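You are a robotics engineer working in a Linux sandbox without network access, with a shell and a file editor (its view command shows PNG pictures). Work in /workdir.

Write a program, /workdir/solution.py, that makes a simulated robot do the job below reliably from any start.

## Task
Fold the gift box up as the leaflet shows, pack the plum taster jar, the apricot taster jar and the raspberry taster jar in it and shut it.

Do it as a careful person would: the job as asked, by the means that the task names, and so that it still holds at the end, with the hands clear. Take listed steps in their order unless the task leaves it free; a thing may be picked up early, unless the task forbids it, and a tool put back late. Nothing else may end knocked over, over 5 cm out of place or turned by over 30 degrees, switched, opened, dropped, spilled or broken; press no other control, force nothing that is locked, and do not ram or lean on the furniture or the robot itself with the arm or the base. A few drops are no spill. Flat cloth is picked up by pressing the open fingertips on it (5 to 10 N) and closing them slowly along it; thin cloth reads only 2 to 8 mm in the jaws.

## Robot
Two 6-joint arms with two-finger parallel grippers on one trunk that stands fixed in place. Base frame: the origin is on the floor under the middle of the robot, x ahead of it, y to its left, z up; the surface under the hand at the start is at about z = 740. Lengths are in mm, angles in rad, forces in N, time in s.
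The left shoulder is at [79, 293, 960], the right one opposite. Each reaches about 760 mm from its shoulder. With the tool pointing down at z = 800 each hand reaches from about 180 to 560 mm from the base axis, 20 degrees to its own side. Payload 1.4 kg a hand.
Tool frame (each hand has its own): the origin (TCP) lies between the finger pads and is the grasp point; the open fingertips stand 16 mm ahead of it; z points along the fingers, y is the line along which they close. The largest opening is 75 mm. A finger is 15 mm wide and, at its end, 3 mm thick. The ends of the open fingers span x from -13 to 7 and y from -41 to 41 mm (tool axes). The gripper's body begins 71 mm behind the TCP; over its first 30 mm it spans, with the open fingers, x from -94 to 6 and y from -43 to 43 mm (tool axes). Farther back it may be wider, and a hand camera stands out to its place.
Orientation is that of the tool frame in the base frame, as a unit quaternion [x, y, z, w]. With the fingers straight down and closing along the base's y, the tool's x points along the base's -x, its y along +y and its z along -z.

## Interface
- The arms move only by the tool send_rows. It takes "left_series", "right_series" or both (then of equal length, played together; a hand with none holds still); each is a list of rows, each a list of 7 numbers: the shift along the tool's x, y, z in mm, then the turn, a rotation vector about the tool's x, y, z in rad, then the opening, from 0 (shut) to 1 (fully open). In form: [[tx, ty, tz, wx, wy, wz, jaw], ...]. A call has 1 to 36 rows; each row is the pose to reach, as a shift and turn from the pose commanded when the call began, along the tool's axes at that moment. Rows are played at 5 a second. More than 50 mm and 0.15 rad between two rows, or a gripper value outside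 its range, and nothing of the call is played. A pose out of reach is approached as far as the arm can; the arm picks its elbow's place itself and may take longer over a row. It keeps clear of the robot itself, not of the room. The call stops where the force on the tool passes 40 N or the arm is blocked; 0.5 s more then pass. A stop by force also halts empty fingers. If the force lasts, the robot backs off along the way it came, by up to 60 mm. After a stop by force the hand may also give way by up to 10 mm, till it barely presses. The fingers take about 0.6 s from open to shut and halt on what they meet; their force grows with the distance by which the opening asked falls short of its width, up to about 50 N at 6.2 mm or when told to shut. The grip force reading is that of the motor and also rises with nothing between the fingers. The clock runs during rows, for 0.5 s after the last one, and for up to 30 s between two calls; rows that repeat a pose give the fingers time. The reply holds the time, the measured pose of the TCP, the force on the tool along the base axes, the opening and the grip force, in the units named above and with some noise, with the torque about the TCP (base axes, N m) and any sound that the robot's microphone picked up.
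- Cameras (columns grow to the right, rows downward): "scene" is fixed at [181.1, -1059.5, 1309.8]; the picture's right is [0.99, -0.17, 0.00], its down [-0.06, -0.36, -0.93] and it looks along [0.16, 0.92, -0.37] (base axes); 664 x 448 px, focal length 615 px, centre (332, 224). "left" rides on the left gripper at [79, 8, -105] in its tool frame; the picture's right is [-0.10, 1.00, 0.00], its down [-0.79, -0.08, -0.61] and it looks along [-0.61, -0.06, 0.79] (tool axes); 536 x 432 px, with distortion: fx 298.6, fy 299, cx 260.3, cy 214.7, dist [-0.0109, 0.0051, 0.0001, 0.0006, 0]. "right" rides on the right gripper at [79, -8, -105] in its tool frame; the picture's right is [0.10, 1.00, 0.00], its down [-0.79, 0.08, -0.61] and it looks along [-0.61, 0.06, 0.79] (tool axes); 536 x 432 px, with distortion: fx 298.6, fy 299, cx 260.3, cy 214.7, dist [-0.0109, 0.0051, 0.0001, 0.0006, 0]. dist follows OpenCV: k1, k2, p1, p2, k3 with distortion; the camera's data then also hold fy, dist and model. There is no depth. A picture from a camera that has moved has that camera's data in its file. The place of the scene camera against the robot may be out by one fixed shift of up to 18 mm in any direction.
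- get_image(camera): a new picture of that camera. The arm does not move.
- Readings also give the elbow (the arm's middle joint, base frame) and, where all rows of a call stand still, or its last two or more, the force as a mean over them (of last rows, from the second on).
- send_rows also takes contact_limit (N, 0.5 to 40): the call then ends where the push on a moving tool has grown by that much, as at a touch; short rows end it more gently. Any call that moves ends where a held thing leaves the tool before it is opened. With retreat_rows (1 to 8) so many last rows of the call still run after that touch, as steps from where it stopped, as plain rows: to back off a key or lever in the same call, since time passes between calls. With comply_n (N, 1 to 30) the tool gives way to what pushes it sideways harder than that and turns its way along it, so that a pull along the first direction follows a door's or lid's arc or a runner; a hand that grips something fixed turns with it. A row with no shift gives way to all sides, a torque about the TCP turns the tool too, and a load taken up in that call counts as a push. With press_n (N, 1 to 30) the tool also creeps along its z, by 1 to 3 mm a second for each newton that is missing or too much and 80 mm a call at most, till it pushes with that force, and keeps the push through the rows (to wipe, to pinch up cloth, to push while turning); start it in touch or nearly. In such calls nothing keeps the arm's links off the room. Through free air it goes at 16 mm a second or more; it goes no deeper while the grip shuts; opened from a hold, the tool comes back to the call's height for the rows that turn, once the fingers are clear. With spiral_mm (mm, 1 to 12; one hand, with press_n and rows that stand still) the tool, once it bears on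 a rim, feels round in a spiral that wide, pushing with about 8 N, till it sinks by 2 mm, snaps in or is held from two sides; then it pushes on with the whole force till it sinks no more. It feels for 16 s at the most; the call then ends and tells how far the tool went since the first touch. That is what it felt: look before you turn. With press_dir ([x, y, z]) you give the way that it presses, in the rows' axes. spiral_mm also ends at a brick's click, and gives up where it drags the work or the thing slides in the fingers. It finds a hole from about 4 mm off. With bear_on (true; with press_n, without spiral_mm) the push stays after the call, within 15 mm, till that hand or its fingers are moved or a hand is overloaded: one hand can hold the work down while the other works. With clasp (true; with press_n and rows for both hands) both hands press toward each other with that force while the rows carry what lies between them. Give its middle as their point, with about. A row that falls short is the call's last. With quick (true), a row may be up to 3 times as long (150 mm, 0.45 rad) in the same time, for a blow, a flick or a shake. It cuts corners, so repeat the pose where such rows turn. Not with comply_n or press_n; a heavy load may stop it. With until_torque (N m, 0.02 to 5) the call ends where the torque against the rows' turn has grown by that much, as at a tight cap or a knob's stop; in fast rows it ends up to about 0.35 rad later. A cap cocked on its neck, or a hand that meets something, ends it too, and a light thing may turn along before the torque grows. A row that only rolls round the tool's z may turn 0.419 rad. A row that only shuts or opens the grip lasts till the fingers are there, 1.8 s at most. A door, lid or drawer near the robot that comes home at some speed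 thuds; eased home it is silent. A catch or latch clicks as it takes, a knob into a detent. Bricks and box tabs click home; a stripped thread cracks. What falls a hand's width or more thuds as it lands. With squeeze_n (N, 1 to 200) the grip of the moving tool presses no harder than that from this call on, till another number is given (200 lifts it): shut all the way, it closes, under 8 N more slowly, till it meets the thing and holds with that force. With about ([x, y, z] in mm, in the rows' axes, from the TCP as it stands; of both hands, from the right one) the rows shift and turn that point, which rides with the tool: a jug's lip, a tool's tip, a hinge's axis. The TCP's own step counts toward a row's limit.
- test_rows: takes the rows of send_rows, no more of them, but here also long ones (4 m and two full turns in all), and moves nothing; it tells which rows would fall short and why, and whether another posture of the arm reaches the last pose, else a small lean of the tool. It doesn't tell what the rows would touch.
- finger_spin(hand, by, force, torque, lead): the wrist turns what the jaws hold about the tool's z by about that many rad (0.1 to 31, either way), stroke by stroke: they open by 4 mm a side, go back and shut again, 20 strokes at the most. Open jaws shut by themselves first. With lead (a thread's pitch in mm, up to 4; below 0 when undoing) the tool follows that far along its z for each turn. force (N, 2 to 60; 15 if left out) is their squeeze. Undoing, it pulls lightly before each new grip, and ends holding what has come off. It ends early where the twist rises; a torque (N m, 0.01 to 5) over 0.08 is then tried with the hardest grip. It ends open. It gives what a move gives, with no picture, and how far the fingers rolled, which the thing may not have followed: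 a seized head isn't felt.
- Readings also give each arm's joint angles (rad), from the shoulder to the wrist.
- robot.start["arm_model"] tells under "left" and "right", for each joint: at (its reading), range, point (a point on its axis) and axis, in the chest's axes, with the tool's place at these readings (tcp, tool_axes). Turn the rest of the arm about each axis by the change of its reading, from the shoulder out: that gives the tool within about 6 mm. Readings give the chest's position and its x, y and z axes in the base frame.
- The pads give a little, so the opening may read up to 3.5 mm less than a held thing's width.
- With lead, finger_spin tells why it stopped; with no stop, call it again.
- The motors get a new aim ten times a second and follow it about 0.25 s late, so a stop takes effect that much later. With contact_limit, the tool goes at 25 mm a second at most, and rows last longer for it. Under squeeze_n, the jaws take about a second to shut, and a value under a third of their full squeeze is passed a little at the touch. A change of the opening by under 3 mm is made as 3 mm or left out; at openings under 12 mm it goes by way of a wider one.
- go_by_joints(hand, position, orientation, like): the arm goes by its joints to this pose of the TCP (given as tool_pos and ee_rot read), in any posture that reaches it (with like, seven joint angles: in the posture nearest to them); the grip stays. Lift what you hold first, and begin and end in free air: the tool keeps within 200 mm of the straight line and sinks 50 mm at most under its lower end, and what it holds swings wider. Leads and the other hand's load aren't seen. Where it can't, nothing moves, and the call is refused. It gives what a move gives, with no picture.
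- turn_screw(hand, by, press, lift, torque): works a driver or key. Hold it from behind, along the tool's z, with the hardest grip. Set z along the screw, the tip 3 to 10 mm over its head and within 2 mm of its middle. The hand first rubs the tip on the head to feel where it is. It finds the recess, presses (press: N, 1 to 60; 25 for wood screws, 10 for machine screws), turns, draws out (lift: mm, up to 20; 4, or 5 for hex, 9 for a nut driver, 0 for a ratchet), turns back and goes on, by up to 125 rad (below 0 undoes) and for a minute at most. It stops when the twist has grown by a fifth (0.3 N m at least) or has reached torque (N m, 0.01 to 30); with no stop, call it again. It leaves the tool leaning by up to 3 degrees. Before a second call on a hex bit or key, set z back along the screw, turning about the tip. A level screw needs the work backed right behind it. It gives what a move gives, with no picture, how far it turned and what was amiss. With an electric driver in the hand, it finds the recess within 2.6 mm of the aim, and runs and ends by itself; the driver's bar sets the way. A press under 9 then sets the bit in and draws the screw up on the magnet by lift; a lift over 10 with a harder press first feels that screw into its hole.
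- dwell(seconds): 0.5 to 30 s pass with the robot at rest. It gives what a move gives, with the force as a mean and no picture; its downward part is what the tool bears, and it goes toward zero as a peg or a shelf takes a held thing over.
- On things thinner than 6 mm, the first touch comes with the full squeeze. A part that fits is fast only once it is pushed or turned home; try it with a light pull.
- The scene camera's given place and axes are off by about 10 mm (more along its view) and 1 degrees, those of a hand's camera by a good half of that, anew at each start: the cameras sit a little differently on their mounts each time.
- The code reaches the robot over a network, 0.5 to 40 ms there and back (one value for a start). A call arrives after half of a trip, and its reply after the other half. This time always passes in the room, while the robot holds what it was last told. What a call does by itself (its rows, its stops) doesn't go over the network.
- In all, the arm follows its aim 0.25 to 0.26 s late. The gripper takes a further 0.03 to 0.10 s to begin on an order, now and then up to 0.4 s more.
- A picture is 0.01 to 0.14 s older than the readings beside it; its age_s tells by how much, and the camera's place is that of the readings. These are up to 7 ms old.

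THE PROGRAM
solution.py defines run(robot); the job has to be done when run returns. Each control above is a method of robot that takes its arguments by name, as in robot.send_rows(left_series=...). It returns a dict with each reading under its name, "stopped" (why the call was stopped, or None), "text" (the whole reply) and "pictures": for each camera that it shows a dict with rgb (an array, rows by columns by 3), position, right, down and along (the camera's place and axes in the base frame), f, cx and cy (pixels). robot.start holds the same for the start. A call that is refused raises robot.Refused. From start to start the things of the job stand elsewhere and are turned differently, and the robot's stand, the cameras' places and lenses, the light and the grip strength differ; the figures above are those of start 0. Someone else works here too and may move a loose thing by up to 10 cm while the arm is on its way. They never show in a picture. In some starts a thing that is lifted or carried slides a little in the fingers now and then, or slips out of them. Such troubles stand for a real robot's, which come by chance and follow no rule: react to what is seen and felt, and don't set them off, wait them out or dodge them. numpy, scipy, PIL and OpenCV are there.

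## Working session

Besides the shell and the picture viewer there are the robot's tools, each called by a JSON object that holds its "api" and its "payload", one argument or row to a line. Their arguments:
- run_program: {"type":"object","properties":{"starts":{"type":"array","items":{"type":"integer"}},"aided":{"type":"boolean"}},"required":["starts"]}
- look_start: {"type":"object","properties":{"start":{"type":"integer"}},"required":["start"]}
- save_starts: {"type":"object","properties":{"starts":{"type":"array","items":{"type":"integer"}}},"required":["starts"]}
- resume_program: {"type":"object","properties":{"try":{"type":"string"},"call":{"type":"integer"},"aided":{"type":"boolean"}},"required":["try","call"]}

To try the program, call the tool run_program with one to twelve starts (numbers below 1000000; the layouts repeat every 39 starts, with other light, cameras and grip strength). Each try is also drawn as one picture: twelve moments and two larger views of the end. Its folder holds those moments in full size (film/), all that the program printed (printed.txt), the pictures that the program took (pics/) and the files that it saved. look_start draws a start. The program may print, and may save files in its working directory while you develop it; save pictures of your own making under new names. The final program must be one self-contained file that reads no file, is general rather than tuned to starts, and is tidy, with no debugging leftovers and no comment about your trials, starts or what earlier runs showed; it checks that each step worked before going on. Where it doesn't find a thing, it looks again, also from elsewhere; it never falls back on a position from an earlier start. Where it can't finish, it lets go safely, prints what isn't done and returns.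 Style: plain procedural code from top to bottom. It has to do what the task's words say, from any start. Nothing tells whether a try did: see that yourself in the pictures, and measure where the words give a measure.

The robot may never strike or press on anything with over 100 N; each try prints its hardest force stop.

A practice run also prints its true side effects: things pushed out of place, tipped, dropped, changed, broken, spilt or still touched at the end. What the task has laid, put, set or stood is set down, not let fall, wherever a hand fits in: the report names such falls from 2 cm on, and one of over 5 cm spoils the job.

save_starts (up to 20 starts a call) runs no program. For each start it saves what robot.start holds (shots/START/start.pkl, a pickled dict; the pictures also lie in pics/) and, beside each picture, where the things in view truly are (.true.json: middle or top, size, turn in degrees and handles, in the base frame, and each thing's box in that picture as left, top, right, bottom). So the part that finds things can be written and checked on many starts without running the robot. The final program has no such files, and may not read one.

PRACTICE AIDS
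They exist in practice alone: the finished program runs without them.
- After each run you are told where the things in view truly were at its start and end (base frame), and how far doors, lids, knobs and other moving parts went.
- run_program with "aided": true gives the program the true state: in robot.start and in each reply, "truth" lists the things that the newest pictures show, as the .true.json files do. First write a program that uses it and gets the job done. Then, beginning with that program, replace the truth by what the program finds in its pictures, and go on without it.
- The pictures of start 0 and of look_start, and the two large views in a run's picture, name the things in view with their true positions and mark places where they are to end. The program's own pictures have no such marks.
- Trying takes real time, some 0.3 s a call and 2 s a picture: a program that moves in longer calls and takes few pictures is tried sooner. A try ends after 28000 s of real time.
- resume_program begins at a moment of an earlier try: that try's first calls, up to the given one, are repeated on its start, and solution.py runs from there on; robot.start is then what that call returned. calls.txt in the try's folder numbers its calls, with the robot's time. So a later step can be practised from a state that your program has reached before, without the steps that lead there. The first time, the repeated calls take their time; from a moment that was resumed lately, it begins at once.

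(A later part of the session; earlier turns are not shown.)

```bash
cd /workdir; cat src/c_see.py
```

```text
# ---------------------------------------------------------------- seeing

def lens(picture):
    return dict(C=V(*picture['position']), R=V(picture['right'], picture['down'], picture['along']).T,
                f=V(picture['f'], picture.get('fy', picture['f'])), c=V(picture['cx'], picture['cy']),
                d=V(*picture.get('dist', np.zeros(5))))


def project(cam, P):
    q = (P - cam['C']) @ cam['R']
    x, y = q[..., 0] / np.maximum(q[..., 2], 5), q[..., 1] / np.maximum(q[..., 2], 5)
    k1, k2, p1, p2, k3 = cam['d']
    r = np.minimum(x * x + y * y, 3)
    g = 1 + r * (k1 + r * (k2 + r * k3))
    u = np.stack([x * g + 2 * p1 * x * y + p2 * (r + 2 * x * x), y * g + p1 * (r + 2 * y * y) + 2 * p2 * x * y], -1)
    return np.clip(u * cam['f'] + cam['c'], -4000, 4000)


def sample(image, u, outside=0):
    w = u.reshape(-1, u.shape[-2], 2).astype(np.float32)
    out = cv2.remap(image, w[..., 0], w[..., 1], cv2.INTER_LINEAR, borderMode=cv2.BORDER_CONSTANT, borderValue=outside)
    return out.reshape(u.shape[:-1] + image.shape[2:])


def normals(cam, P, T):
    u = project(cam, P)
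    t = unit(project(cam, P + T) - u)
    return u, np.stack([t[:, 1], -t[:, 0]], 1)


def find_steps(level, inside, outside, u, n, reach):
    """Along each normal, the offset at which a run of `inside` pixels turns into one of `outside` pixels."""
    s = np.arange(-reach - 4, reach + 4.1, .5)
    L, A, B = (sample(image, u[:, None] + n[:, None] * s[:, None]) for image in (level, inside, outside))
    k, rows = np.arange(8, len(s) - 8), np.arange(len(u))
    fits = (A[:, k - 4] + A[:, k - 6] + A[:, k - 8]) * (B[:, k + 4] + B[:, k + 6] + B[:, k + 8]) > 4.5
    score = fits * np.maximum(L[:, k - 2] - L[:, k + 2], 0) * (1 - .4 * np.abs(s[k]) / reach)
    near = k[score.argmax(1)][:, None] + np.arange(-4, 5)
    w = np.maximum(L[rows[:, None], near - 1] - L[rows[:, None], near + 1], 0) ** 2 + 1e-9
    return (w * s[near]).sum(1) / w.sum(1), score.max(1) > 0


def solve(residual, x, prior, cov, free, scale):
    """A robust Gauss-Newton step on the free values of x; gives x, its covariance and the residuals."""
    r0 = residual(x)
    J = np.zeros((len(r0), len(x)))
    for i in free:
        J[:, i] = (residual(x + 1e-5 * (np.arange(len(x)) == i)) - r0) / 1e-5
    root = np.linalg.cholesky(cov)
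    A, r, r0 = J @ root, r0, r0 + J @ (prior - x)
    for _ in range(4):
        w = 1 / (scale ** 2 + r * r)
        inverse = np.linalg.inv(A.T @ (A * w[:, None]) + np.eye(len(x)))
        u = -inverse @ (A.T @ (w * r0))
        r = r0 + A @ u
    return prior + root @ u, root @ inverse @ root.T, r


def finger_outline(gap):
    g, P, T = gap / 2, [], []
    back = V((2, g + 27.5, -50), (2, g + 19.1, -30), (2, g + 10, -9.5), (2, g + 7.7, 2), (2, g + 5.6, 13))
    end = V((3.3, g + 3.4, 16.6), (3.3, g + 1, 16.6))
    pad = V((1, g, 13.6), (-6.2, g, 12.7), (-16.7, g, .9), (-21.4, g, -5.3), (-31.7, g, -20.5))
    for line, step in ((back, 3), (end, .4), (pad, 2.5)):
        p, t = along(line, step)
        P += [p, p * [1, -1, 1]]
        T += [-t, t * [1, -1, 1]]
    return np.vstack(P), np.vstack(T)


def fit_mount(picture, p, R, gap):
    """A hand camera's place in the tool frame: as given, and as the outline of the open fingers shows it."""
    cam = lens(picture)
    cam.update(C=(cam['C'] - p) @ R, R=R.T @ cam['R'])

    def moved(v):
        return dict(cam, C=cam['C'] + v[:3], R=turn(v[3:]) @ cam['R'])

    light = cv2.GaussianBlur(picture['rgb'].max(2).astype(np.float32), (0, 0), .8)
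    P, T = finger_outline(gap)
    n = normals(cam, P, T)[1][::3]
    shifts = np.stack(np.meshgrid(*[np.arange(-21, 22, 1.5)] * 3), -1).reshape(-1, 1, 3)
    u = project(cam, P[::3] - shifts)
    contrast = sample(np.log(light + 5), u + 4 * n, 0) - sample(np.log(light + 5), u - 4 * n, 9)
    v = np.r_[shifts[np.clip(contrast, -.3, .6).mean(1).argmax(), 0], 0, 0, 0]
    u, n = normals(moved(v), P, T)
    limit = np.sqrt(np.median(sample(light, u[None] + 5 * n)) * np.median(sample(light, u[None] - 5 * n)))
    dark = (light < limit).astype(np.float32)
    for reach in (6, 3, 2):
        u, n = normals(moved(v), P, T)
        s, good = find_steps(-light, dark, 1 - dark, u, n, reach)
        seen = u + n * s[:, None]
        v = solve(lambda w: ((project(moved(w), P) - seen) * n).sum(1)[good], v, np.zeros(6),
                  np.diag([900] * 3 + [4e-5] * 3), range(6), reach / 2)[0]
    return cam, moved(v)


def colours(rgb):
    """Which pixels are card and which table, judged against the table's green in this picture."""
    image = cv2.GaussianBlur(rgb.astype(np.float32), (0, 0), 1.) + 3
    a, b = np.log(image[..., 0] / image[..., 1]), np.log(image[..., 2] / image[..., 1])
    lit = image[..., 1] > 28
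    green, brown = lit & (a - .35 * b < .045) & (a + b < -.15), lit & (a - .35 * b > .25)
    if green.mean() > .03:
        a0, b0 = np.median(a[green]), np.median(b[green])
    elif brown.any():
        a0, b0 = np.median(a[brown]) - .36, np.median(b[brown]) + .19
    else:
        a0, b0 = -.12, -.24
    a, b = a - a0, b - b0
    table = lit & (a < .12) & (a > -.15) & (np.abs(b) < .14) & (a + b < .17)
    card = lit & (a > .24) & (a < .62) & (b < -.08) & (b > -.5)
    return dict(level=image[..., 0] - image[..., 1] * np.exp(a0 + .18), card=card.astype(np.float32),
                table=table.astype(np.float32), jam=cv2.blur(np.float32(a + np.maximum(b, 0) > .42), (5, 5)))


def snap(camera):
    """A new picture, with its colours and what is needed to place its camera."""
    return view_of(camera, S['robot'].get_image(camera=camera)['pictures'][camera])


def view_of(camera, picture):
    view = dict(colours(picture['rgb']), camera=camera, rgb=picture['rgb'], lens=lens(picture))
    if camera in HANDS:
        given, fitted = S['mount'][camera]
        R = view['lens']['R'] @ given['R'].T
        view.update(q=joints_for(camera, view['lens']['C'] - R @ given['C'], R), lens=fitted)
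    return view


def camera_of(view, x):
    """The view's camera in the base frame, as the values x have it."""
    cam, e = view['lens'], x[ERRORS[view['camera']]]
    if view['camera'] == 'scene':
        return dict(cam, C=cam['C'] + e[:3], R=turn(e[3:]) @ cam['R'])
    p, R = true_pose(view['camera'], view['q'], x)
    M = R @ turn(e[12:15])
    return dict(cam, C=p + R @ TIP + M @ (cam['C'] - TIP), R=M @ cam['R'])


def camera_on_box(view, x):
    cam, axes = camera_of(view, x), rz(x[2])
    return dict(cam, C=(cam['C'] - V(x[0], x[1], TABLE)) @ axes, R=axes.T @ cam['R'])


def card_mask(cam, frames, shape):
    """Where the box covers a picture of twice the size."""
    mask = np.zeros((shape[0] * 2, shape[1] * 2), np.uint8)
    for name, (R, t) in frames.items():
        a, b = (np.round(project(cam, (OUTLINES[name] + z * UP) @ R.T + t) * 8 + 2).astype(np.int32) for z in (0, 3))
        for polygon in [a, b] + [np.array([a[i], a[i + 1], b[i + 1], b[i]]) for i in range(len(a) - 1)]:
            cv2.fillPoly(mask, [polygon], 1, shift=2)
    return mask


def silhouette(cam, angles, shape):
    """The rims' points on the box's silhouette: place on the blank, pixel, outward normal and panel."""
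    frames = folded(angles)
    mask, out = card_mask(cam, frames, shape), []
    for i, (name, (R, t)) in enumerate(frames.items()):
        P, T = RIMS[name]
        u, n = normals(cam, P @ R.T + t, T @ R.T)
        n *= np.sign(((project(cam, (P + np.cross(T, UP)) @ R.T + t) - u) * n).sum(1))[:, None]
        top = project(cam, (P + 3 * UP) @ R.T + t)
        upper = ((top - u) * n).sum(1) > 0
        P, u = P + np.outer(upper, 3 * UP), np.where(upper[:, None], top, u)
        covered = sample(mask, np.array([u + 2 * n, u + 4 * n]) * 2 + .5, 1).any(0)
        ahead = (P @ R.T + t - cam['C']) @ cam['R'][:, 2] > 25
        out.append(np.c_[P, u, n, np.full(len(P), i)][ahead & ~covered])
    out = np.vstack(out)
    return out[:, :3], out[:, 3:5], out[:, 5:7], out[:, 7].astype(int)


def rim_errors(view, x, P, owner, seen, n):
    R, t = (np.array(part)[owner] for part in zip(*folded(x[FOLDS]).values()))
    return ((project(camera_on_box(view, x), np.einsum('nij,nj->ni', R, P) + t) - seen) * n).sum(1)


def fit_box(views, x, reaches):
    """Moves the belief, beginning at x, till the box's silhouette lies on the card's edges; counts the points that do."""
    free = np.concatenate([BOX, FOLDS] + [ERRORS[view['camera']] for view in views])
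    for view in views:
        if view['camera'] in HANDS:
            loosen(ERRORS[view['camera']][15:], PLAY, 0)
    for reach in reaches:
        edges = []
        for view in views:
            P, u, n, owner = silhouette(camera_on_box(view, x), x[FOLDS], view['card'].shape)
            if len(P):
                s, good = find_steps(view['level'], view['card'], view['table'], u, n, reach)
                edges.append((view, P[good], owner[good], (u + n * s[:, None])[good], n[good]))
        if sum(len(edge[1]) for edge in edges) < 15:
            return 0
        x, cov, r = solve(lambda y: np.concatenate([rim_errors(view, y, *edge) for view, *edge in edges]),
                          x, S['x'], S['cov'], free, max(reach / 3, 1.5))
    S['x'], S['cov'] = x, cov
    return int((np.abs(r) < 1.5).sum())


def evidence(view):
    """At half size, what each pixel costs if the box covers it: table speaks against it, card over the table for it."""
    cam = camera_of(view, S['x'])
    v, u = np.mgrid[:view['card'].shape[0]:2, :view['card'].shape[1]:2]
    rays = np.dstack([(np.dstack([u, v]) - cam['c']) / cam['f'], np.ones(u.shape)]) @ cam['R'].T
    hit = cam['C'] + rays * ((TABLE - cam['C'][2]) / np.minimum(rays[..., 2:], -1e-3))
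    over_table = (hit[..., 0] > S['near']) & (hit[..., 0] < S['far']) & (np.abs(hit[..., 1]) < 750)
    return cam, 1.5 * view['table'][::2, ::2] - view['card'][::2, ::2] * over_table


def misfit(proofs, x):
    panels = [(OUTLINES[name] + 1.5 * UP) @ R.T + t for name, (R, t) in folded(x[FOLDS]).items()]
    corners, ends = np.vstack(panels) @ rz(x[2]).T + V(x[0], x[1], TABLE), np.cumsum([len(panel) for panel in panels])
    cost = 0
    for cam, price in proofs:
        mask = np.zeros(price.shape, np.uint8)
        for polygon in np.split(np.round(project(cam, corners) * 2).astype(np.int32), ends[:-1]):
            cv2.fillPoly(mask, [polygon], 1, shift=2)
        cost += price[mask > 0].sum()
    return cost


def match_pose(proofs, x, step):
    """Shifts and turns the box in ever smaller steps to where it covers card and no table."""
    best = misfit(proofs, x)
    while step > 1.5:
        trials = [x + sign * size * (np.arange(len(x)) == i) for i, size in enumerate((step, step, step / 2.5)) for sign in (-1, 1)]
        costs = [misfit(proofs, trial) for trial in trials]
        if min(costs) < best:
            x, best = trials[np.argmin(costs)], min(costs)
        else:
            step /= 2
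    return x


def match_fold(proofs, x, name):
    """Tries all angles of a crease; where the pictures do not tell, it stays near the believed one."""
    changes = np.arange(-120, 121, 4)
    changes = changes[(fold(name) + changes > -25) & (fold(name) + changes < 135)]
    trials = [np.where(np.arange(len(x)) == FOLD[name], fold(name) + change, x) for change in changes]
    return trials[np.argmin([misfit(proofs, trial) for trial in trials] + 6 * np.sqrt(np.abs(changes)))]


def calibrate_by(view):
    """Learns from one view of the flat blank, whose camera may still be far off."""
    return fit_box([view], match_pose([evidence(view)], S['x'], 16), (20, 12, 6, 3, 2))


def find_blank(views):
    proofs = [evidence(view) for view in views]
    starts = [np.r_[V(400, 0) - (rz(yaw) @ HUB)[:2], yaw, S['x'][3:]] for yaw in range(0, 360, 30)]
    best = min((match_pose(proofs, x, 48) for x in starts), key=lambda x: misfit(proofs, x))
    loosen(BOX, V(25, 25, 5), best[BOX])
    return sum(calibrate_by(view) for view in views)


def find_box(views, expected):
    """Finds the box's pose and all its angles; `expected` has the angles that the last step should have left."""
    for name, angle in expected.items():
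        S['x'][FOLD[name]] = angle
    proofs, x = [evidence(view) for view in views], S['x']
    for step in (24, 4):
        x = match_pose(proofs, x, step)
        for name in expected:
            x = match_fold(proofs, x, name)
    loosen(BOX, V(6, 6, 3), x[BOX])
    for name, i in FOLD.items():
        loosen(i, 7 if name in expected else 3 if abs(x[i]) > 4 and name not in S['latched'] else .7, S['latched'].get(name, x[i]))
    return fit_box(views, S['x'], (10, 6, 3, 2))


def grid(centre, half, step):
    x, y = np.mgrid[-half[0]:half[0] + 1:step, -half[1]:half[1] + 1:step]
    return np.dstack([x + centre[0], y + centre[1], np.full(x.shape, TABLE)])


ROOM = grid((500, 0), (400, 700), 5)


def cell(points):
    index = np.round((points[..., :2] - ROOM[0, 0, :2]) / 5).astype(int)
    return np.clip(index[..., 0], 0, ROOM.shape[0] - 1), np.clip(index[..., 1], 0, ROOM.shape[1] - 1)


def map_table(views, blank=True):
    """Finds the table's near edge and how far each place of it lies from what stands at its back."""
    free = np.uint8(sum(sample(view['table'], project(camera_of(view, S['x']), ROOM)) for view in views) > .5)
    free = cv2.morphologyEx(free, cv2.MORPH_OPEN, np.ones((3, 3)))
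    S['near'], S['far'] = ROOM[np.argmax(free.mean(1) > .12), 0, 0], 700
    if blank:
        for outline in OUTLINES.values():
            cv2.fillPoly(free, [np.int32(cell(V(*[on_box(*point) for point in outline]))).T[:, ::-1].copy()], 1)
        free = cv2.morphologyEx(free, cv2.MORPH_CLOSE, np.ones((15, 15)))
        S['free'], blocked = free, (free == 0) & (ROOM[..., 0] > 480) & (np.abs(ROOM[..., 1]) < 300)
        blocked[-1] = True
        S['room'], S['far'] = 5 * cv2.distanceTransform(np.uint8(~blocked), cv2.DIST_L2, 5), ROOM[blocked][:, 0].min()


def jar_scores(views, places, floor=0):
    """How well a jar fits at each place of a grid: neither table nor box where it would stand, and these all round it."""
    step = places[1, 0, 0] - places[0, 0, 0]
    r = np.linalg.norm(grid((0, 0), (30, 30), step)[..., :2], axis=2)
    disc, ring, score = np.float32(r < 21 - step / 2), np.float32((r > 22 + step / 2) & (r <= 30)), 0
    for view in views:
        box = card_mask(camera_on_box(view, S['x']), folded(S['x'][FOLDS]), view['card'].shape)[::2, ::2]
        ground = np.maximum(view['table'], view['card'] * cv2.dilate(box, np.ones((7, 7))))
        cuts = [project(camera_of(view, S['x']), places + (floor + z) * UP) for z in (2, 19, 36)]
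        thing, jam, bare, around = (cv2.filter2D(sum(sample(image, u) for u in cuts) / 3, -1, shape / shape.sum()) for image, shape
                                    in ((1 - ground, disc), (view['jam'] * (1 - ground), disc), (ground, disc), (ground, ring)))
        score = score + thing * around * np.minimum(3 * jam, 1) - bare / 2
    return score


def find_jars(views):
    """The places where jars seem to stand on the table, the surest first."""
    outside = (np.abs(in_box(ROOM)) > V(120, 76, 1)).any(2)
    score, jars = jar_scores(views, ROOM) * (ROOM[..., 0] > S['near'] + 10) * (S['room'] > 0) * outside, []
    while score.max() > .3 and len(jars) < 3:
        jars.append(ROOM.reshape(-1, 3)[score.argmax()])
        score[np.linalg.norm(ROOM - jars[-1], axis=2) < 60] = 0
    return jars


def find_jar_near(view, place):
    for half, step in ((150, 4), (40, 1)):
        places = grid(place, (half, half), step)
        score = jar_scores([view], places) - np.linalg.norm(places - place, axis=2) / 600
        place = places.reshape(-1, 3)[score.argmax()]
    return place if score.max() > .35 else None


def viewpoint(hand, number):
    """Poses from which a hand's camera sees the box; the other hand can be at its own of the same number."""
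    ahead, out, z, yaw, lean = ((-72, 180, 215, -66, 13), (-120, 150, 190, -35, 10), (0, 190, 190, -90, 8))[number % 3]
    centre = V(np.clip(S['x'][0], 370, 430), np.clip(S['x'][1], -60, 60), TABLE)
    return to(centre + V(ahead, out * SIDE[hand], z), rz(yaw * SIDE[hand]) @ tool(0, lean), 75, ZERO, TIP, v=45)


def pictures_from(waypoints):
    move({hand: [waypoints[hand], to()] for hand in HANDS})
    return [snap(camera) for camera in ('scene', *HANDS)]


def go_to_rest():
    move({hand: [rest(hand)] for hand in HANDS})


def survey(expected={}):
    """Looks at the box with all three cameras, from other places if it does not show well."""
    for number in range(3):
        hits = find_box(pictures_from({hand: viewpoint(hand, number) for hand in HANDS}), expected)
        if hits > 100:
            break
    go_to_rest()
    return hits > 100


def attempt(action, *args, expect={}):
    """Does one thing to the box, withdraws if a move of it is stopped, and looks at what has come of it."""
    try:
        action(*args)
    except Halted:
        withdraw()
    return survey(expect() if callable(expect) else expect)


def pictures_of_table(number):
    pitch, yaw, out = ((25, 0, 330), (8, -15, 330), (15, 25, 300))[number % 3]
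    return pictures_from({hand: to(V(290 + pitch, out * SIDE[hand], 940 + pitch), rz(yaw * SIDE[hand]) @ tool(0, pitch), 75, ZERO, TIP, v=45)
                          for hand in HANDS})


def jars_on_table(count):
    views = []
    for number in range(3):
        views += pictures_of_table(number)
        jars = find_jars(views)
        if len(jars) >= count:
            break
    return jars[:count]


def find_everything():
    """Finds the blank and the free table, and learns the cameras' and the arms' errors on the way."""
    views = [view_of(camera, S['robot'].start['pictures'][camera]) for camera in ('scene', *HANDS)]
    for hand in HANDS:
        swing(hand, rest(hand)['P'], DOWN)
    for number in range(3):
        views += pictures_of_table(number)
        map_table(views, False)
        if find_blank(views[-6:]) > 300:
            views += pictures_from({hand: viewpoint(hand, 0) for hand in HANDS})
            found = find_box(views[-3:], {}) > 100
            map_table(views)
            return found
    return False


def calibrate():
    """Each hand looks at the flat blank in several postures, which tells the errors of its joints."""
    for hand in HANDS:
        s, hub = SIDE[hand], on_box(*HUB)
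        for offset, R in [(V(-20, s * 90, 170), tool(0, 10, 0)), (V(20, s * 30, 110), tool(-s * 90, 15, -s * 25)),
                          (V(-40, s * 130, 100), tool(s * 15, 0, s * 15)), (V(30, s * 20, 70), tool(-s * 30, 30, 0))]:
            move({hand: [to(hub + offset, R, v=45), to()]})
            calibrate_by(snap(hand))
        move({hand: [to(hub + V(0, s * 100, 190), tool(0, 20), v=45), rest(hand)]})
```

```bash
cd /workdir; cat src/d_prep.py src/d_fold.py
```

```text
# ---------------------------------------------------------------- the jars

GRIP_HEIGHT = 35


def bearing(hand, place):
    d = place[:2] - shoulder(hand)[:2]
    return np.degrees(np.arctan2(d[1], d[0]))


def distance(hand, place):
    return np.linalg.norm(place[..., :2] - shoulder(hand)[:2], axis=-1)


def hand_for(jar):
    return 'left' if jar[1] > -30 else 'right'


def pick(hand, jar, pitch):
    """Looks at the jar from close by and grips it; gives its place, or None if it is not in the jaws."""
    for _ in range(3):
        R = rz(bearing(hand, jar)) @ tool(0, pitch)
        move({hand: [to(jar + GRIP_HEIGHT * UP - 80 * R[:, 2], R, 75, ZERO, ZERO, v=45), to()]})
        jar, before = find_jar_near(snap(hand), jar), jar; st(f'jar {jar} {before}')
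        if jar is None or hand_for(jar) != hand and distance(hand, jar) > 520:
            break
        if norm(jar - before) < 20:
            P = jar + GRIP_HEIGHT * UP
            if move({hand: [to(P - 45 * R[:, 2]), to(P - 12 * R[:, 2], v=15), to(P, v=6), to()]}):
                move({hand: [to(gap=0, n=2), to(n=3)]}, squeeze_n=30); st('picked', hand)
                if holding(hand):
                    return jar
            break
    back_off(hand)
    return None


def holding(hand):
    return 33 < opening(hand) < 50


def back_off(hand):
    open_jaws(hand, 75)
    move({hand: [to(at(hand) + 80 * UP, F=ZERO), rest(hand)]})


def carry(hand, jar, way):
    """Carries the jar along the way; where that is stopped, it puts the jar back. Tells whether it has arrived."""
    R = S['aim'][hand]['R']
    arrived = move({hand: way}, carrying=True) and holding(hand); st('carried', hand)
    if not arrived and holding(hand):
        move({hand: [to(at(hand) * LEVEL + 850 * UP), to(jar + 110 * UP, R), *set_down(jar + GRIP_HEIGHT * UP)]}, carrying=True)
    move({hand: [to(F=ZERO)]})
    return arrived


def set_down(P):
    return [to(P + 8 * UP, v=12), to(P - 2 * UP, v=4), to(F=-2 * UP), to()]


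def parked(jar):
    return abs(jar[1]) > 395 and jar[0] > 320 and 330 < distance(hand_for(jar), jar) < 520


def gap_to_way(place, a, b):
    u = np.clip(((place - a) * (b - a)).sum(-1) / (((b - a) ** 2).sum(-1) + 1), 0, 1)
    return np.linalg.norm(place - a - (b - a) * u[..., None], axis=-1)


def park(jar, others):
    """Carries a jar, low over the table, to the nearest free place beside the room that the folding needs."""
    hand = hand_for(jar)
    reach, pitch = distance(hand, ROOM), np.interp(distance(hand, jar), (230, 300, 465, 610), (-6, 10, 10, 42))
    good = (cv2.erode(S['free'], np.ones((17, 17))) > 0) & (np.abs(ROOM[..., 1] * SIDE[hand] - 490) <= 70) & (ROOM[..., 0] >= 340)
    good &= (reach > 350) & (reach < min(495, 455 + 4 * pitch))
    cost = np.linalg.norm(ROOM - jar, axis=2) + 1e4 * ~good
    for other in others:
        cost += 1e4 * (np.linalg.norm(ROOM - other, axis=2) < 110) + 100 * (gap_to_way(other, jar, ROOM) < 90)
    goal = ROOM.reshape(-1, 3)[cost.argmin()]
    jar = pick(hand, jar, pitch) if cost.min() < 1e4 else None
    if jar is not None:
        lift = GRIP_HEIGHT + (50 if any(gap_to_way(other, jar, goal) < 90 for other in others) else 16)
        carry(hand, jar, [to(jar + lift * UP, F=UP, v=12), to(goal + lift * UP, rz(bearing(hand, goal)) @ tool(0, pitch), v=30),
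                          *set_down(goal + GRIP_HEIGHT * UP)])
        back_off(hand)


def clear_the_room():
    for _ in range(8):
        jars = sorted(jars_on_table(3), key=lambda jar: (parked(jar), distance(hand_for(jar), jar)))
        if len(jars) < 3 or parked(jars[0]):
            break
        go_to_rest()
        park(jars[0], jars[1:])
    go_to_rest()
    return len(jars) == 3 and parked(jars[0])


# ---------------------------------------------------------------- placing the flat blank

PRESS_POINTS = V(*[(x, y, 3) for x in (-115, -70, 0, 70, 115) for y in (-80, -30, 30, 80)],
                 *[(x, 0, 3) for x in (-190, -150, 150, 190)], *[(x, y, 3) for x in (-60, 0, 60) for y in (130, 180, 235)])


def placed(pose, points):
    return V(pose[0], pose[1], TABLE) + points @ rz(pose[2]).T


def between(a, b, shift, spin):
    """The pose on the way from a to b, with these shares of the hub's shift and of the turn about the hub."""
    yaw = a[2] + spin * wrap(b[2] - a[2])
    return V(*((1 - shift) * placed(a, HUB) + shift * placed(b, HUB) - rz(yaw) @ HUB)[:2], yaw)


def off_by(goal):
    return max(norm(S['x'][:2] - goal[:2]), 3.5 * abs(wrap(S['x'][2] - goal[2])))


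def room_round(pose):
    return S['room'][cell(placed(pose, np.vstack([RIMS[name][0] for name in PANELS])))].min()


def plan_drag(goal):
    """The longest part of the way that two fingers can make without the blank meeting anything, and their points."""
    start = S['x'][BOX]
    ends = [between(start, goal - V(short, 0, 0), shift, spin)
            for short in (0, 30) for shift in (0, .3, .6, 1) for spin in (0, .25, .5, .75, 1)]
    for end in sorted(ends, key=lambda end: norm(placed(goal, HUB) - placed(end, HUB)) + 3.5 * abs(wrap(goal[2] - end[2]))):
        way = [between(start, end, u, u) for u in np.linspace(0, 1, 7)]
        P = V(*[placed(pose, PRESS_POINTS) for pose in way])
        alone = {hand: np.min([545 - distance(hand, P), P[..., 0] - max(275, S['near'] + 20), P[..., 1] * SIDE[hand] + 60], axis=(0, 1))
                 for hand in HANDS}
        apart = P[:, :, None] - P[:, None]
        score = np.minimum(np.minimum(apart[..., 1] / 2 - 65, np.linalg.norm(apart, axis=3) - 170).min(0),
                           np.minimum(alone['left'][:, None], alone['right']))
        if off_by(end) > 8 and score.max() > 0 and min(map(room_round, way)) >= min(room_round(start), 10):
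            return end, PRESS_POINTS[list(np.unravel_index(score.argmax(), score.shape))]
    return None, None


def drag(end, points, force=9):
    start = S['x'][BOX]
    count = int(np.linalg.norm(placed(end, points) - placed(start, points), axis=1).max() / 10) + 2
    way = V(*[placed(between(start, end, u, u), points) for u in np.linspace(0, 1, count + 1)])
    down, across, up = {}, {}, {}
    for hand, path in zip(HANDS, way.transpose(1, 0, 2)):
        pitches = np.interp(path[:, 0], (280, 340), (0, 10)) + np.clip((distance(hand, path) - 440) / 4, 0, 25)
        axes = [rx(-8 * SIDE[hand]) @ rz(bearing(hand, P) / 2) @ tool(0, pitch) for P, pitch in zip(path, pitches)]
        down[hand] = [to(path[0] + 70 * UP, axes[0], 0, ZERO, TIP, v=45), *touch_down(path[0], force)]
        across[hand] = [to(b - 3 * UP, R, F=force * (.42 * (b - a) / max(norm(b - a), 3) - UP), v=45)
                        for a, b, R in zip(path, path[1:], axes[1:])] + [to(n=2)]
        up[hand] = [to(F=ZERO, n=2), to(path[-1] + 70 * UP), rest(hand)]
    if move(down) and move(across):
        for _ in range(3):
            st('dragged', 'left'); st('dragged', 'right')
            lagging = [hand for hand in HANDS if (S['aim'][hand]['P'] - at(hand)) @ unit(S['aim'][hand]['F'] * LEVEL) > 5]
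            if not lagging:
                break
            move({hand: [to(F=S['aim'][hand]['F'] + np.clip(.6 * missing_force(hand), -2, 2), n=3), to()] for hand in lagging})
    move(up)
    S['x'][BOX] = end


def working_pose():
    """In front of the robot with the lid to one side, so that the hands can work on both long walls."""
    best = max(390, S['near'] + 80)
    return min((V(x, -55 * s, 90 - 90 * s) for s in (1, -1) for x in np.arange(best, 355, -5)),
               key=lambda pose: abs(wrap(pose[2] - S['x'][2])) + best - pose[0] + 30 * max(0, 16 - room_round(pose)))


def place_blank():
    goal = working_pose(); st(f'goal {goal}')
    for tolerance in (14, 14, 14, 18, 22, 26, 30, 30):
        if off_by(goal) < tolerance and S['x'][0] > 353:
            break
        end, points = plan_drag(goal); st(f'drag {end} {points is not None and points[:, :2].ravel()}')
        if end is None:
            break
        attempt(drag, end, points)
    return off_by(goal) < 35


# ---------------------------------------------------------------- folding
# The work frame is the box's own, turned by quarter turns to lie nearest to the base frame. Its flaps then point
# to the left and right, and each is worked by the hand of its side. `out` counts toward that hand's side.

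def work_axes():
    return rz((S['x'][2] + 45) % 90 - 45)


def spot(hand, ahead, out, z):
    return on_box(0, 0, 0) + work_axes() @ V(ahead, out * SIDE[hand], z)


def push(hand, ahead, out, up):
    return work_axes() @ V(ahead, out * SIDE[hand], up)


def leaning(hand, pitch, inward, yaw=0):
    """The fingers point ahead by `pitch` and toward the other hand's side by `inward`."""
    return work_axes() @ tool(yaw * SIDE[hand], pitch, -inward * SIDE[hand])


def outer_tip(hand, gap):
    return TIP + V(0, SIDE[hand] * gap / 2, 0)


def inner_tip(hand, gap):
    return TIP - V(0, SIDE[hand] * gap / 2, 0)


def touch_down(P, force):
    return [to(P + 15 * UP), to(P - 3 * UP, v=4.5), to(), to(F=-force * UP)]


def hold(hand, ahead, out, R, force=14, z=3):
    P = spot(hand, ahead, out, z)
    go(hand, to(P + 80 * UP, R, 0, ZERO, TIP, v=45), *touch_down(P, force))


def arc(hand, ahead, crease, angle, radius, moment=0, z=1.5):
    """The waypoint on the underside of a flap that stands at this angle, pushing with the crease's moment."""
    s, c = sincos(angle)
    return dict(P=spot(hand, ahead, crease + radius * c + 1.5 * s, z + radius * s - 1.5 * c),
                F=push(hand, 0, -s, c) * moment / radius)


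def face(name, x, y, z, angle, force=0):
    """The waypoint at a point of a panel folded to this angle, pushing on its outer face."""
    angles = S['x'][FOLDS]
    angles[CREASES.index(name)] = angle
    R, t = folded(angles)[name]
    return dict(P=on_box(*(R @ V(x, y, z) + t)), F=box_axes() @ R[:, 2] * force)


def prise(hand, ahead, pin_at, edge, pitch, roll):
    """Bends a flat flap up a little: one finger pins the card by its crease, the other grips its edge and rolls."""
    grip = edge - pin_at
    wide = min(75, grip + 11)
    go(hand, to(spot(hand, ahead, pin_at, 80), leaning(hand, pitch, 4), wide, ZERO, inner_tip(hand, wide), v=45),
       to(spot(hand, ahead, pin_at, 28)), to())
    if fit_box([snap(hand)], S['x'], (8, 4, 2)) < 30:
        return back_off(hand)
    pin = spot(hand, ahead, pin_at, 3)
    go(hand, *touch_down(pin, 10), to(pin - 3 * UP, gap=grip - 3, t=inner_tip(hand, grip), n=3), to(n=2), squeeze_n=20); st('shut', hand)
    held = opening(hand)
    go(hand, to(gap=held - 4, F=push(hand, 0, -2, -18)), to(n=2), to(R=leaning(hand, pitch, -6), gap=held - 7, n=5),
       to(R=leaning(hand, pitch, -roll), gap=held - 11, n=(roll - 6) / 4), squeeze_n=15); st('rolled', hand)
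    S['aim'][hand]['gap'] = min(75, opening(hand) + 12)
    go(hand, to(F=ZERO), to(pin + 35 * UP), to(spot(hand, ahead, edge + 20, 90), t=TIP, v=35), rest(hand), squeeze_n=200)


def edge_height(name):
    R, t = folded(S['x'][FOLDS])[name]
    return (OUTLINES[name] @ R.T + t)[:, 2].max()


def wedge(hand, ahead, edge):
    return [to(spot(hand, ahead, edge + 30, 70), leaning(hand, 5, 45), 40, ZERO, outer_tip(hand, 40), v=45),
            to(spot(hand, ahead, edge + 14, 14)),
            to(spot(hand, ahead, edge + 10, 1.5), v=5), to(spot(hand, ahead, edge - 8, 1.5), v=5)]


def press_crease(hand, ahead, radius, pitch):
    """Presses an over-folded wall down from above, which sets its crease, and lets it rise again."""
    go(hand, to(arc(hand, ahead, 54, 143, radius)['P'], leaning(hand, pitch, 16), F=push(hand, 0, -1, -9)),
       to(arc(hand, ahead, 54, 152, radius)['P'], F=push(hand, 0, -3, -24)), to(n=6)); st('pressed', hand)
    go(hand, to(**arc(hand, ahead, 54, 143, radius, 200)),
       *[to(**arc(hand, ahead, 54, a, radius), R=leaning(hand, pitch, 30)) for a in (130, 115, 100, 88)])


def hold_base(hand, force):
    hold(hand, 20, 35, leaning(hand, 18, 50), force)


def leave_base(hand):
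    go(hand, to(F=ZERO), to(spot(hand, 20, 50, 14)), to(spot(hand, 20, 200, 70), v=35), rest(hand))


def lift_lid(hand):
    """Swings lid and back wall up together, so that a finger fits behind the wall when they have sprung back."""
    hold_base(OTHER[hand], 12); st('hold', OTHER[hand])
    go(hand, *wedge(hand, -10, 263)); st('under', hand)
    go(hand, *[to(**arc(hand, -10, 54, a, r, 190), v=30) for a, r in (
        (2, 201), (5, 200), (10, 199), (16, 198), (24, 196), (32, 194), (40, 191), (50, 188), (60, 185), (70, 185),
        (80, 185), (90, 185), (100, 185), (108, 185))]); st('108', hand)
    go(hand, to(F=ZERO), *[to(**arc(hand, -10, 54, a, r), v=40) for a, r in ((95, 187), (80, 190), (65, 195), (60, 225), (58, 260))],
       to(spot(hand, -10, 290, 200), v=40), rest(hand))
    leave_base(OTHER[hand])


def fold_back_wall(hand):
    hold_base(OTHER[hand], 17); st('hold', OTHER[hand])
    go(hand, to(spot(hand, -10, 270, 100), leaning(hand, 5, 65), 0, ZERO, TIP, v=40), to(spot(hand, -10, 125, 35), v=30),
       *[to(**arc(hand, -10, 54, a, 50, 200 * min(1, (a - 40) / 50)), R=leaning(hand, 5, 65 - (a - 50) * .35))
         for a in range(50, 141, 10)], to(F=push(hand, 0, -1, -6))); st('140', hand)
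    leave_base(OTHER[hand]); st('alone', hand)
    press_crease(hand, -10, 49, 10)
    go(hand, to(spot(hand, -10, 110, 55), leaning(hand, 5, 50)), to(spot(hand, -10, 220, 90), v=35), rest(hand))


def over_lid(hand):
    """Waypoints from the hand's rest, over the standing lid, to above the base."""
    return [to(V(330, 250 * SIDE[hand], 1000), tool(0, 20), v=45), to(spot(hand, 10, -5, 240), leaning(hand, 33, 4), v=45),
            to(spot(hand, 15, -15, 170), leaning(hand, 24, 3), v=45), to(spot(hand, 5, -13, 90), leaning(hand, 16, -4), v=45),
            to(spot(hand, 5, 6, 40), leaning(hand, 7, -3))]


def fold_front_wall(hand):
    other = OTHER[hand]
    go(other, to(gap=0), *over_lid(other), to(R=leaning(other, 2, -1)),
       *touch_down(spot(other, 5, 7, 3), 23)); st('hold', other)

    def sweep(a, r, moment):
        gap = max(20, 40 - a / 4)
        return to(**arc(hand, -26, 54, a, r, moment), R=leaning(hand, min(25, 5 + a / 5), min(58, 45 + a / 8), min(25, a / 4)),
                  gap=gap, t=outer_tip(hand, gap))

    go(hand, *wedge(hand, -26, 108)); st('under', hand)
    go(hand, *[sweep(a, max(43, 48 - a / 6), 195) for a in (8, 16, 24, 32, *range(40, 151, 10))], to(F=push(hand, 0, -1, -7))); st('140', hand)
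    go(other, to(F=ZERO), *over_lid(other)[::-1], rest(other)); st('alone', hand)
    press_crease(hand, -26, 46, 8)
    go(hand, to(spot(hand, -26, 68, 75)), to(spot(hand, -26, 130, 100), v=35), rest(hand))


def lid_hand():
    return 'left' if abs(wrap(S['x'][2])) < 90 else 'right'


def raise_long_walls():
    back, front = lid_hand(), OTHER[lid_hand()]
    calibrate()
    survey()
    for _ in range(18):
        if min(fold('front'), fold('back')) > 78:
            break
        if edge_height('front') < 8.5:
            attempt(prise, front, 22, 46, 108.7, 12, 32, expect={'front': 11})
        elif edge_height('tuck') < 8 and fold('back') < 28:
            attempt(prise, back, -10, 205.7, 264, 15, 32, expect={'tuck': 12})
        elif fold('back') < 28:
            attempt(lift_lid, back, expect={'back': 43, 'lid': 2, 'tuck': 15})
        elif fold('back') <= 78:
            attempt(fold_back_wall, back, expect={'back': 83, 'lid': 2, 'tuck': 15, 'left back ear': -10, 'right back ear': -10})
        else:
            attempt(fold_front_wall, front, expect={'front': 85, 'left front ear': -10, 'right front ear': -10})
    return min(fold('front'), fold('back')) > 70
```

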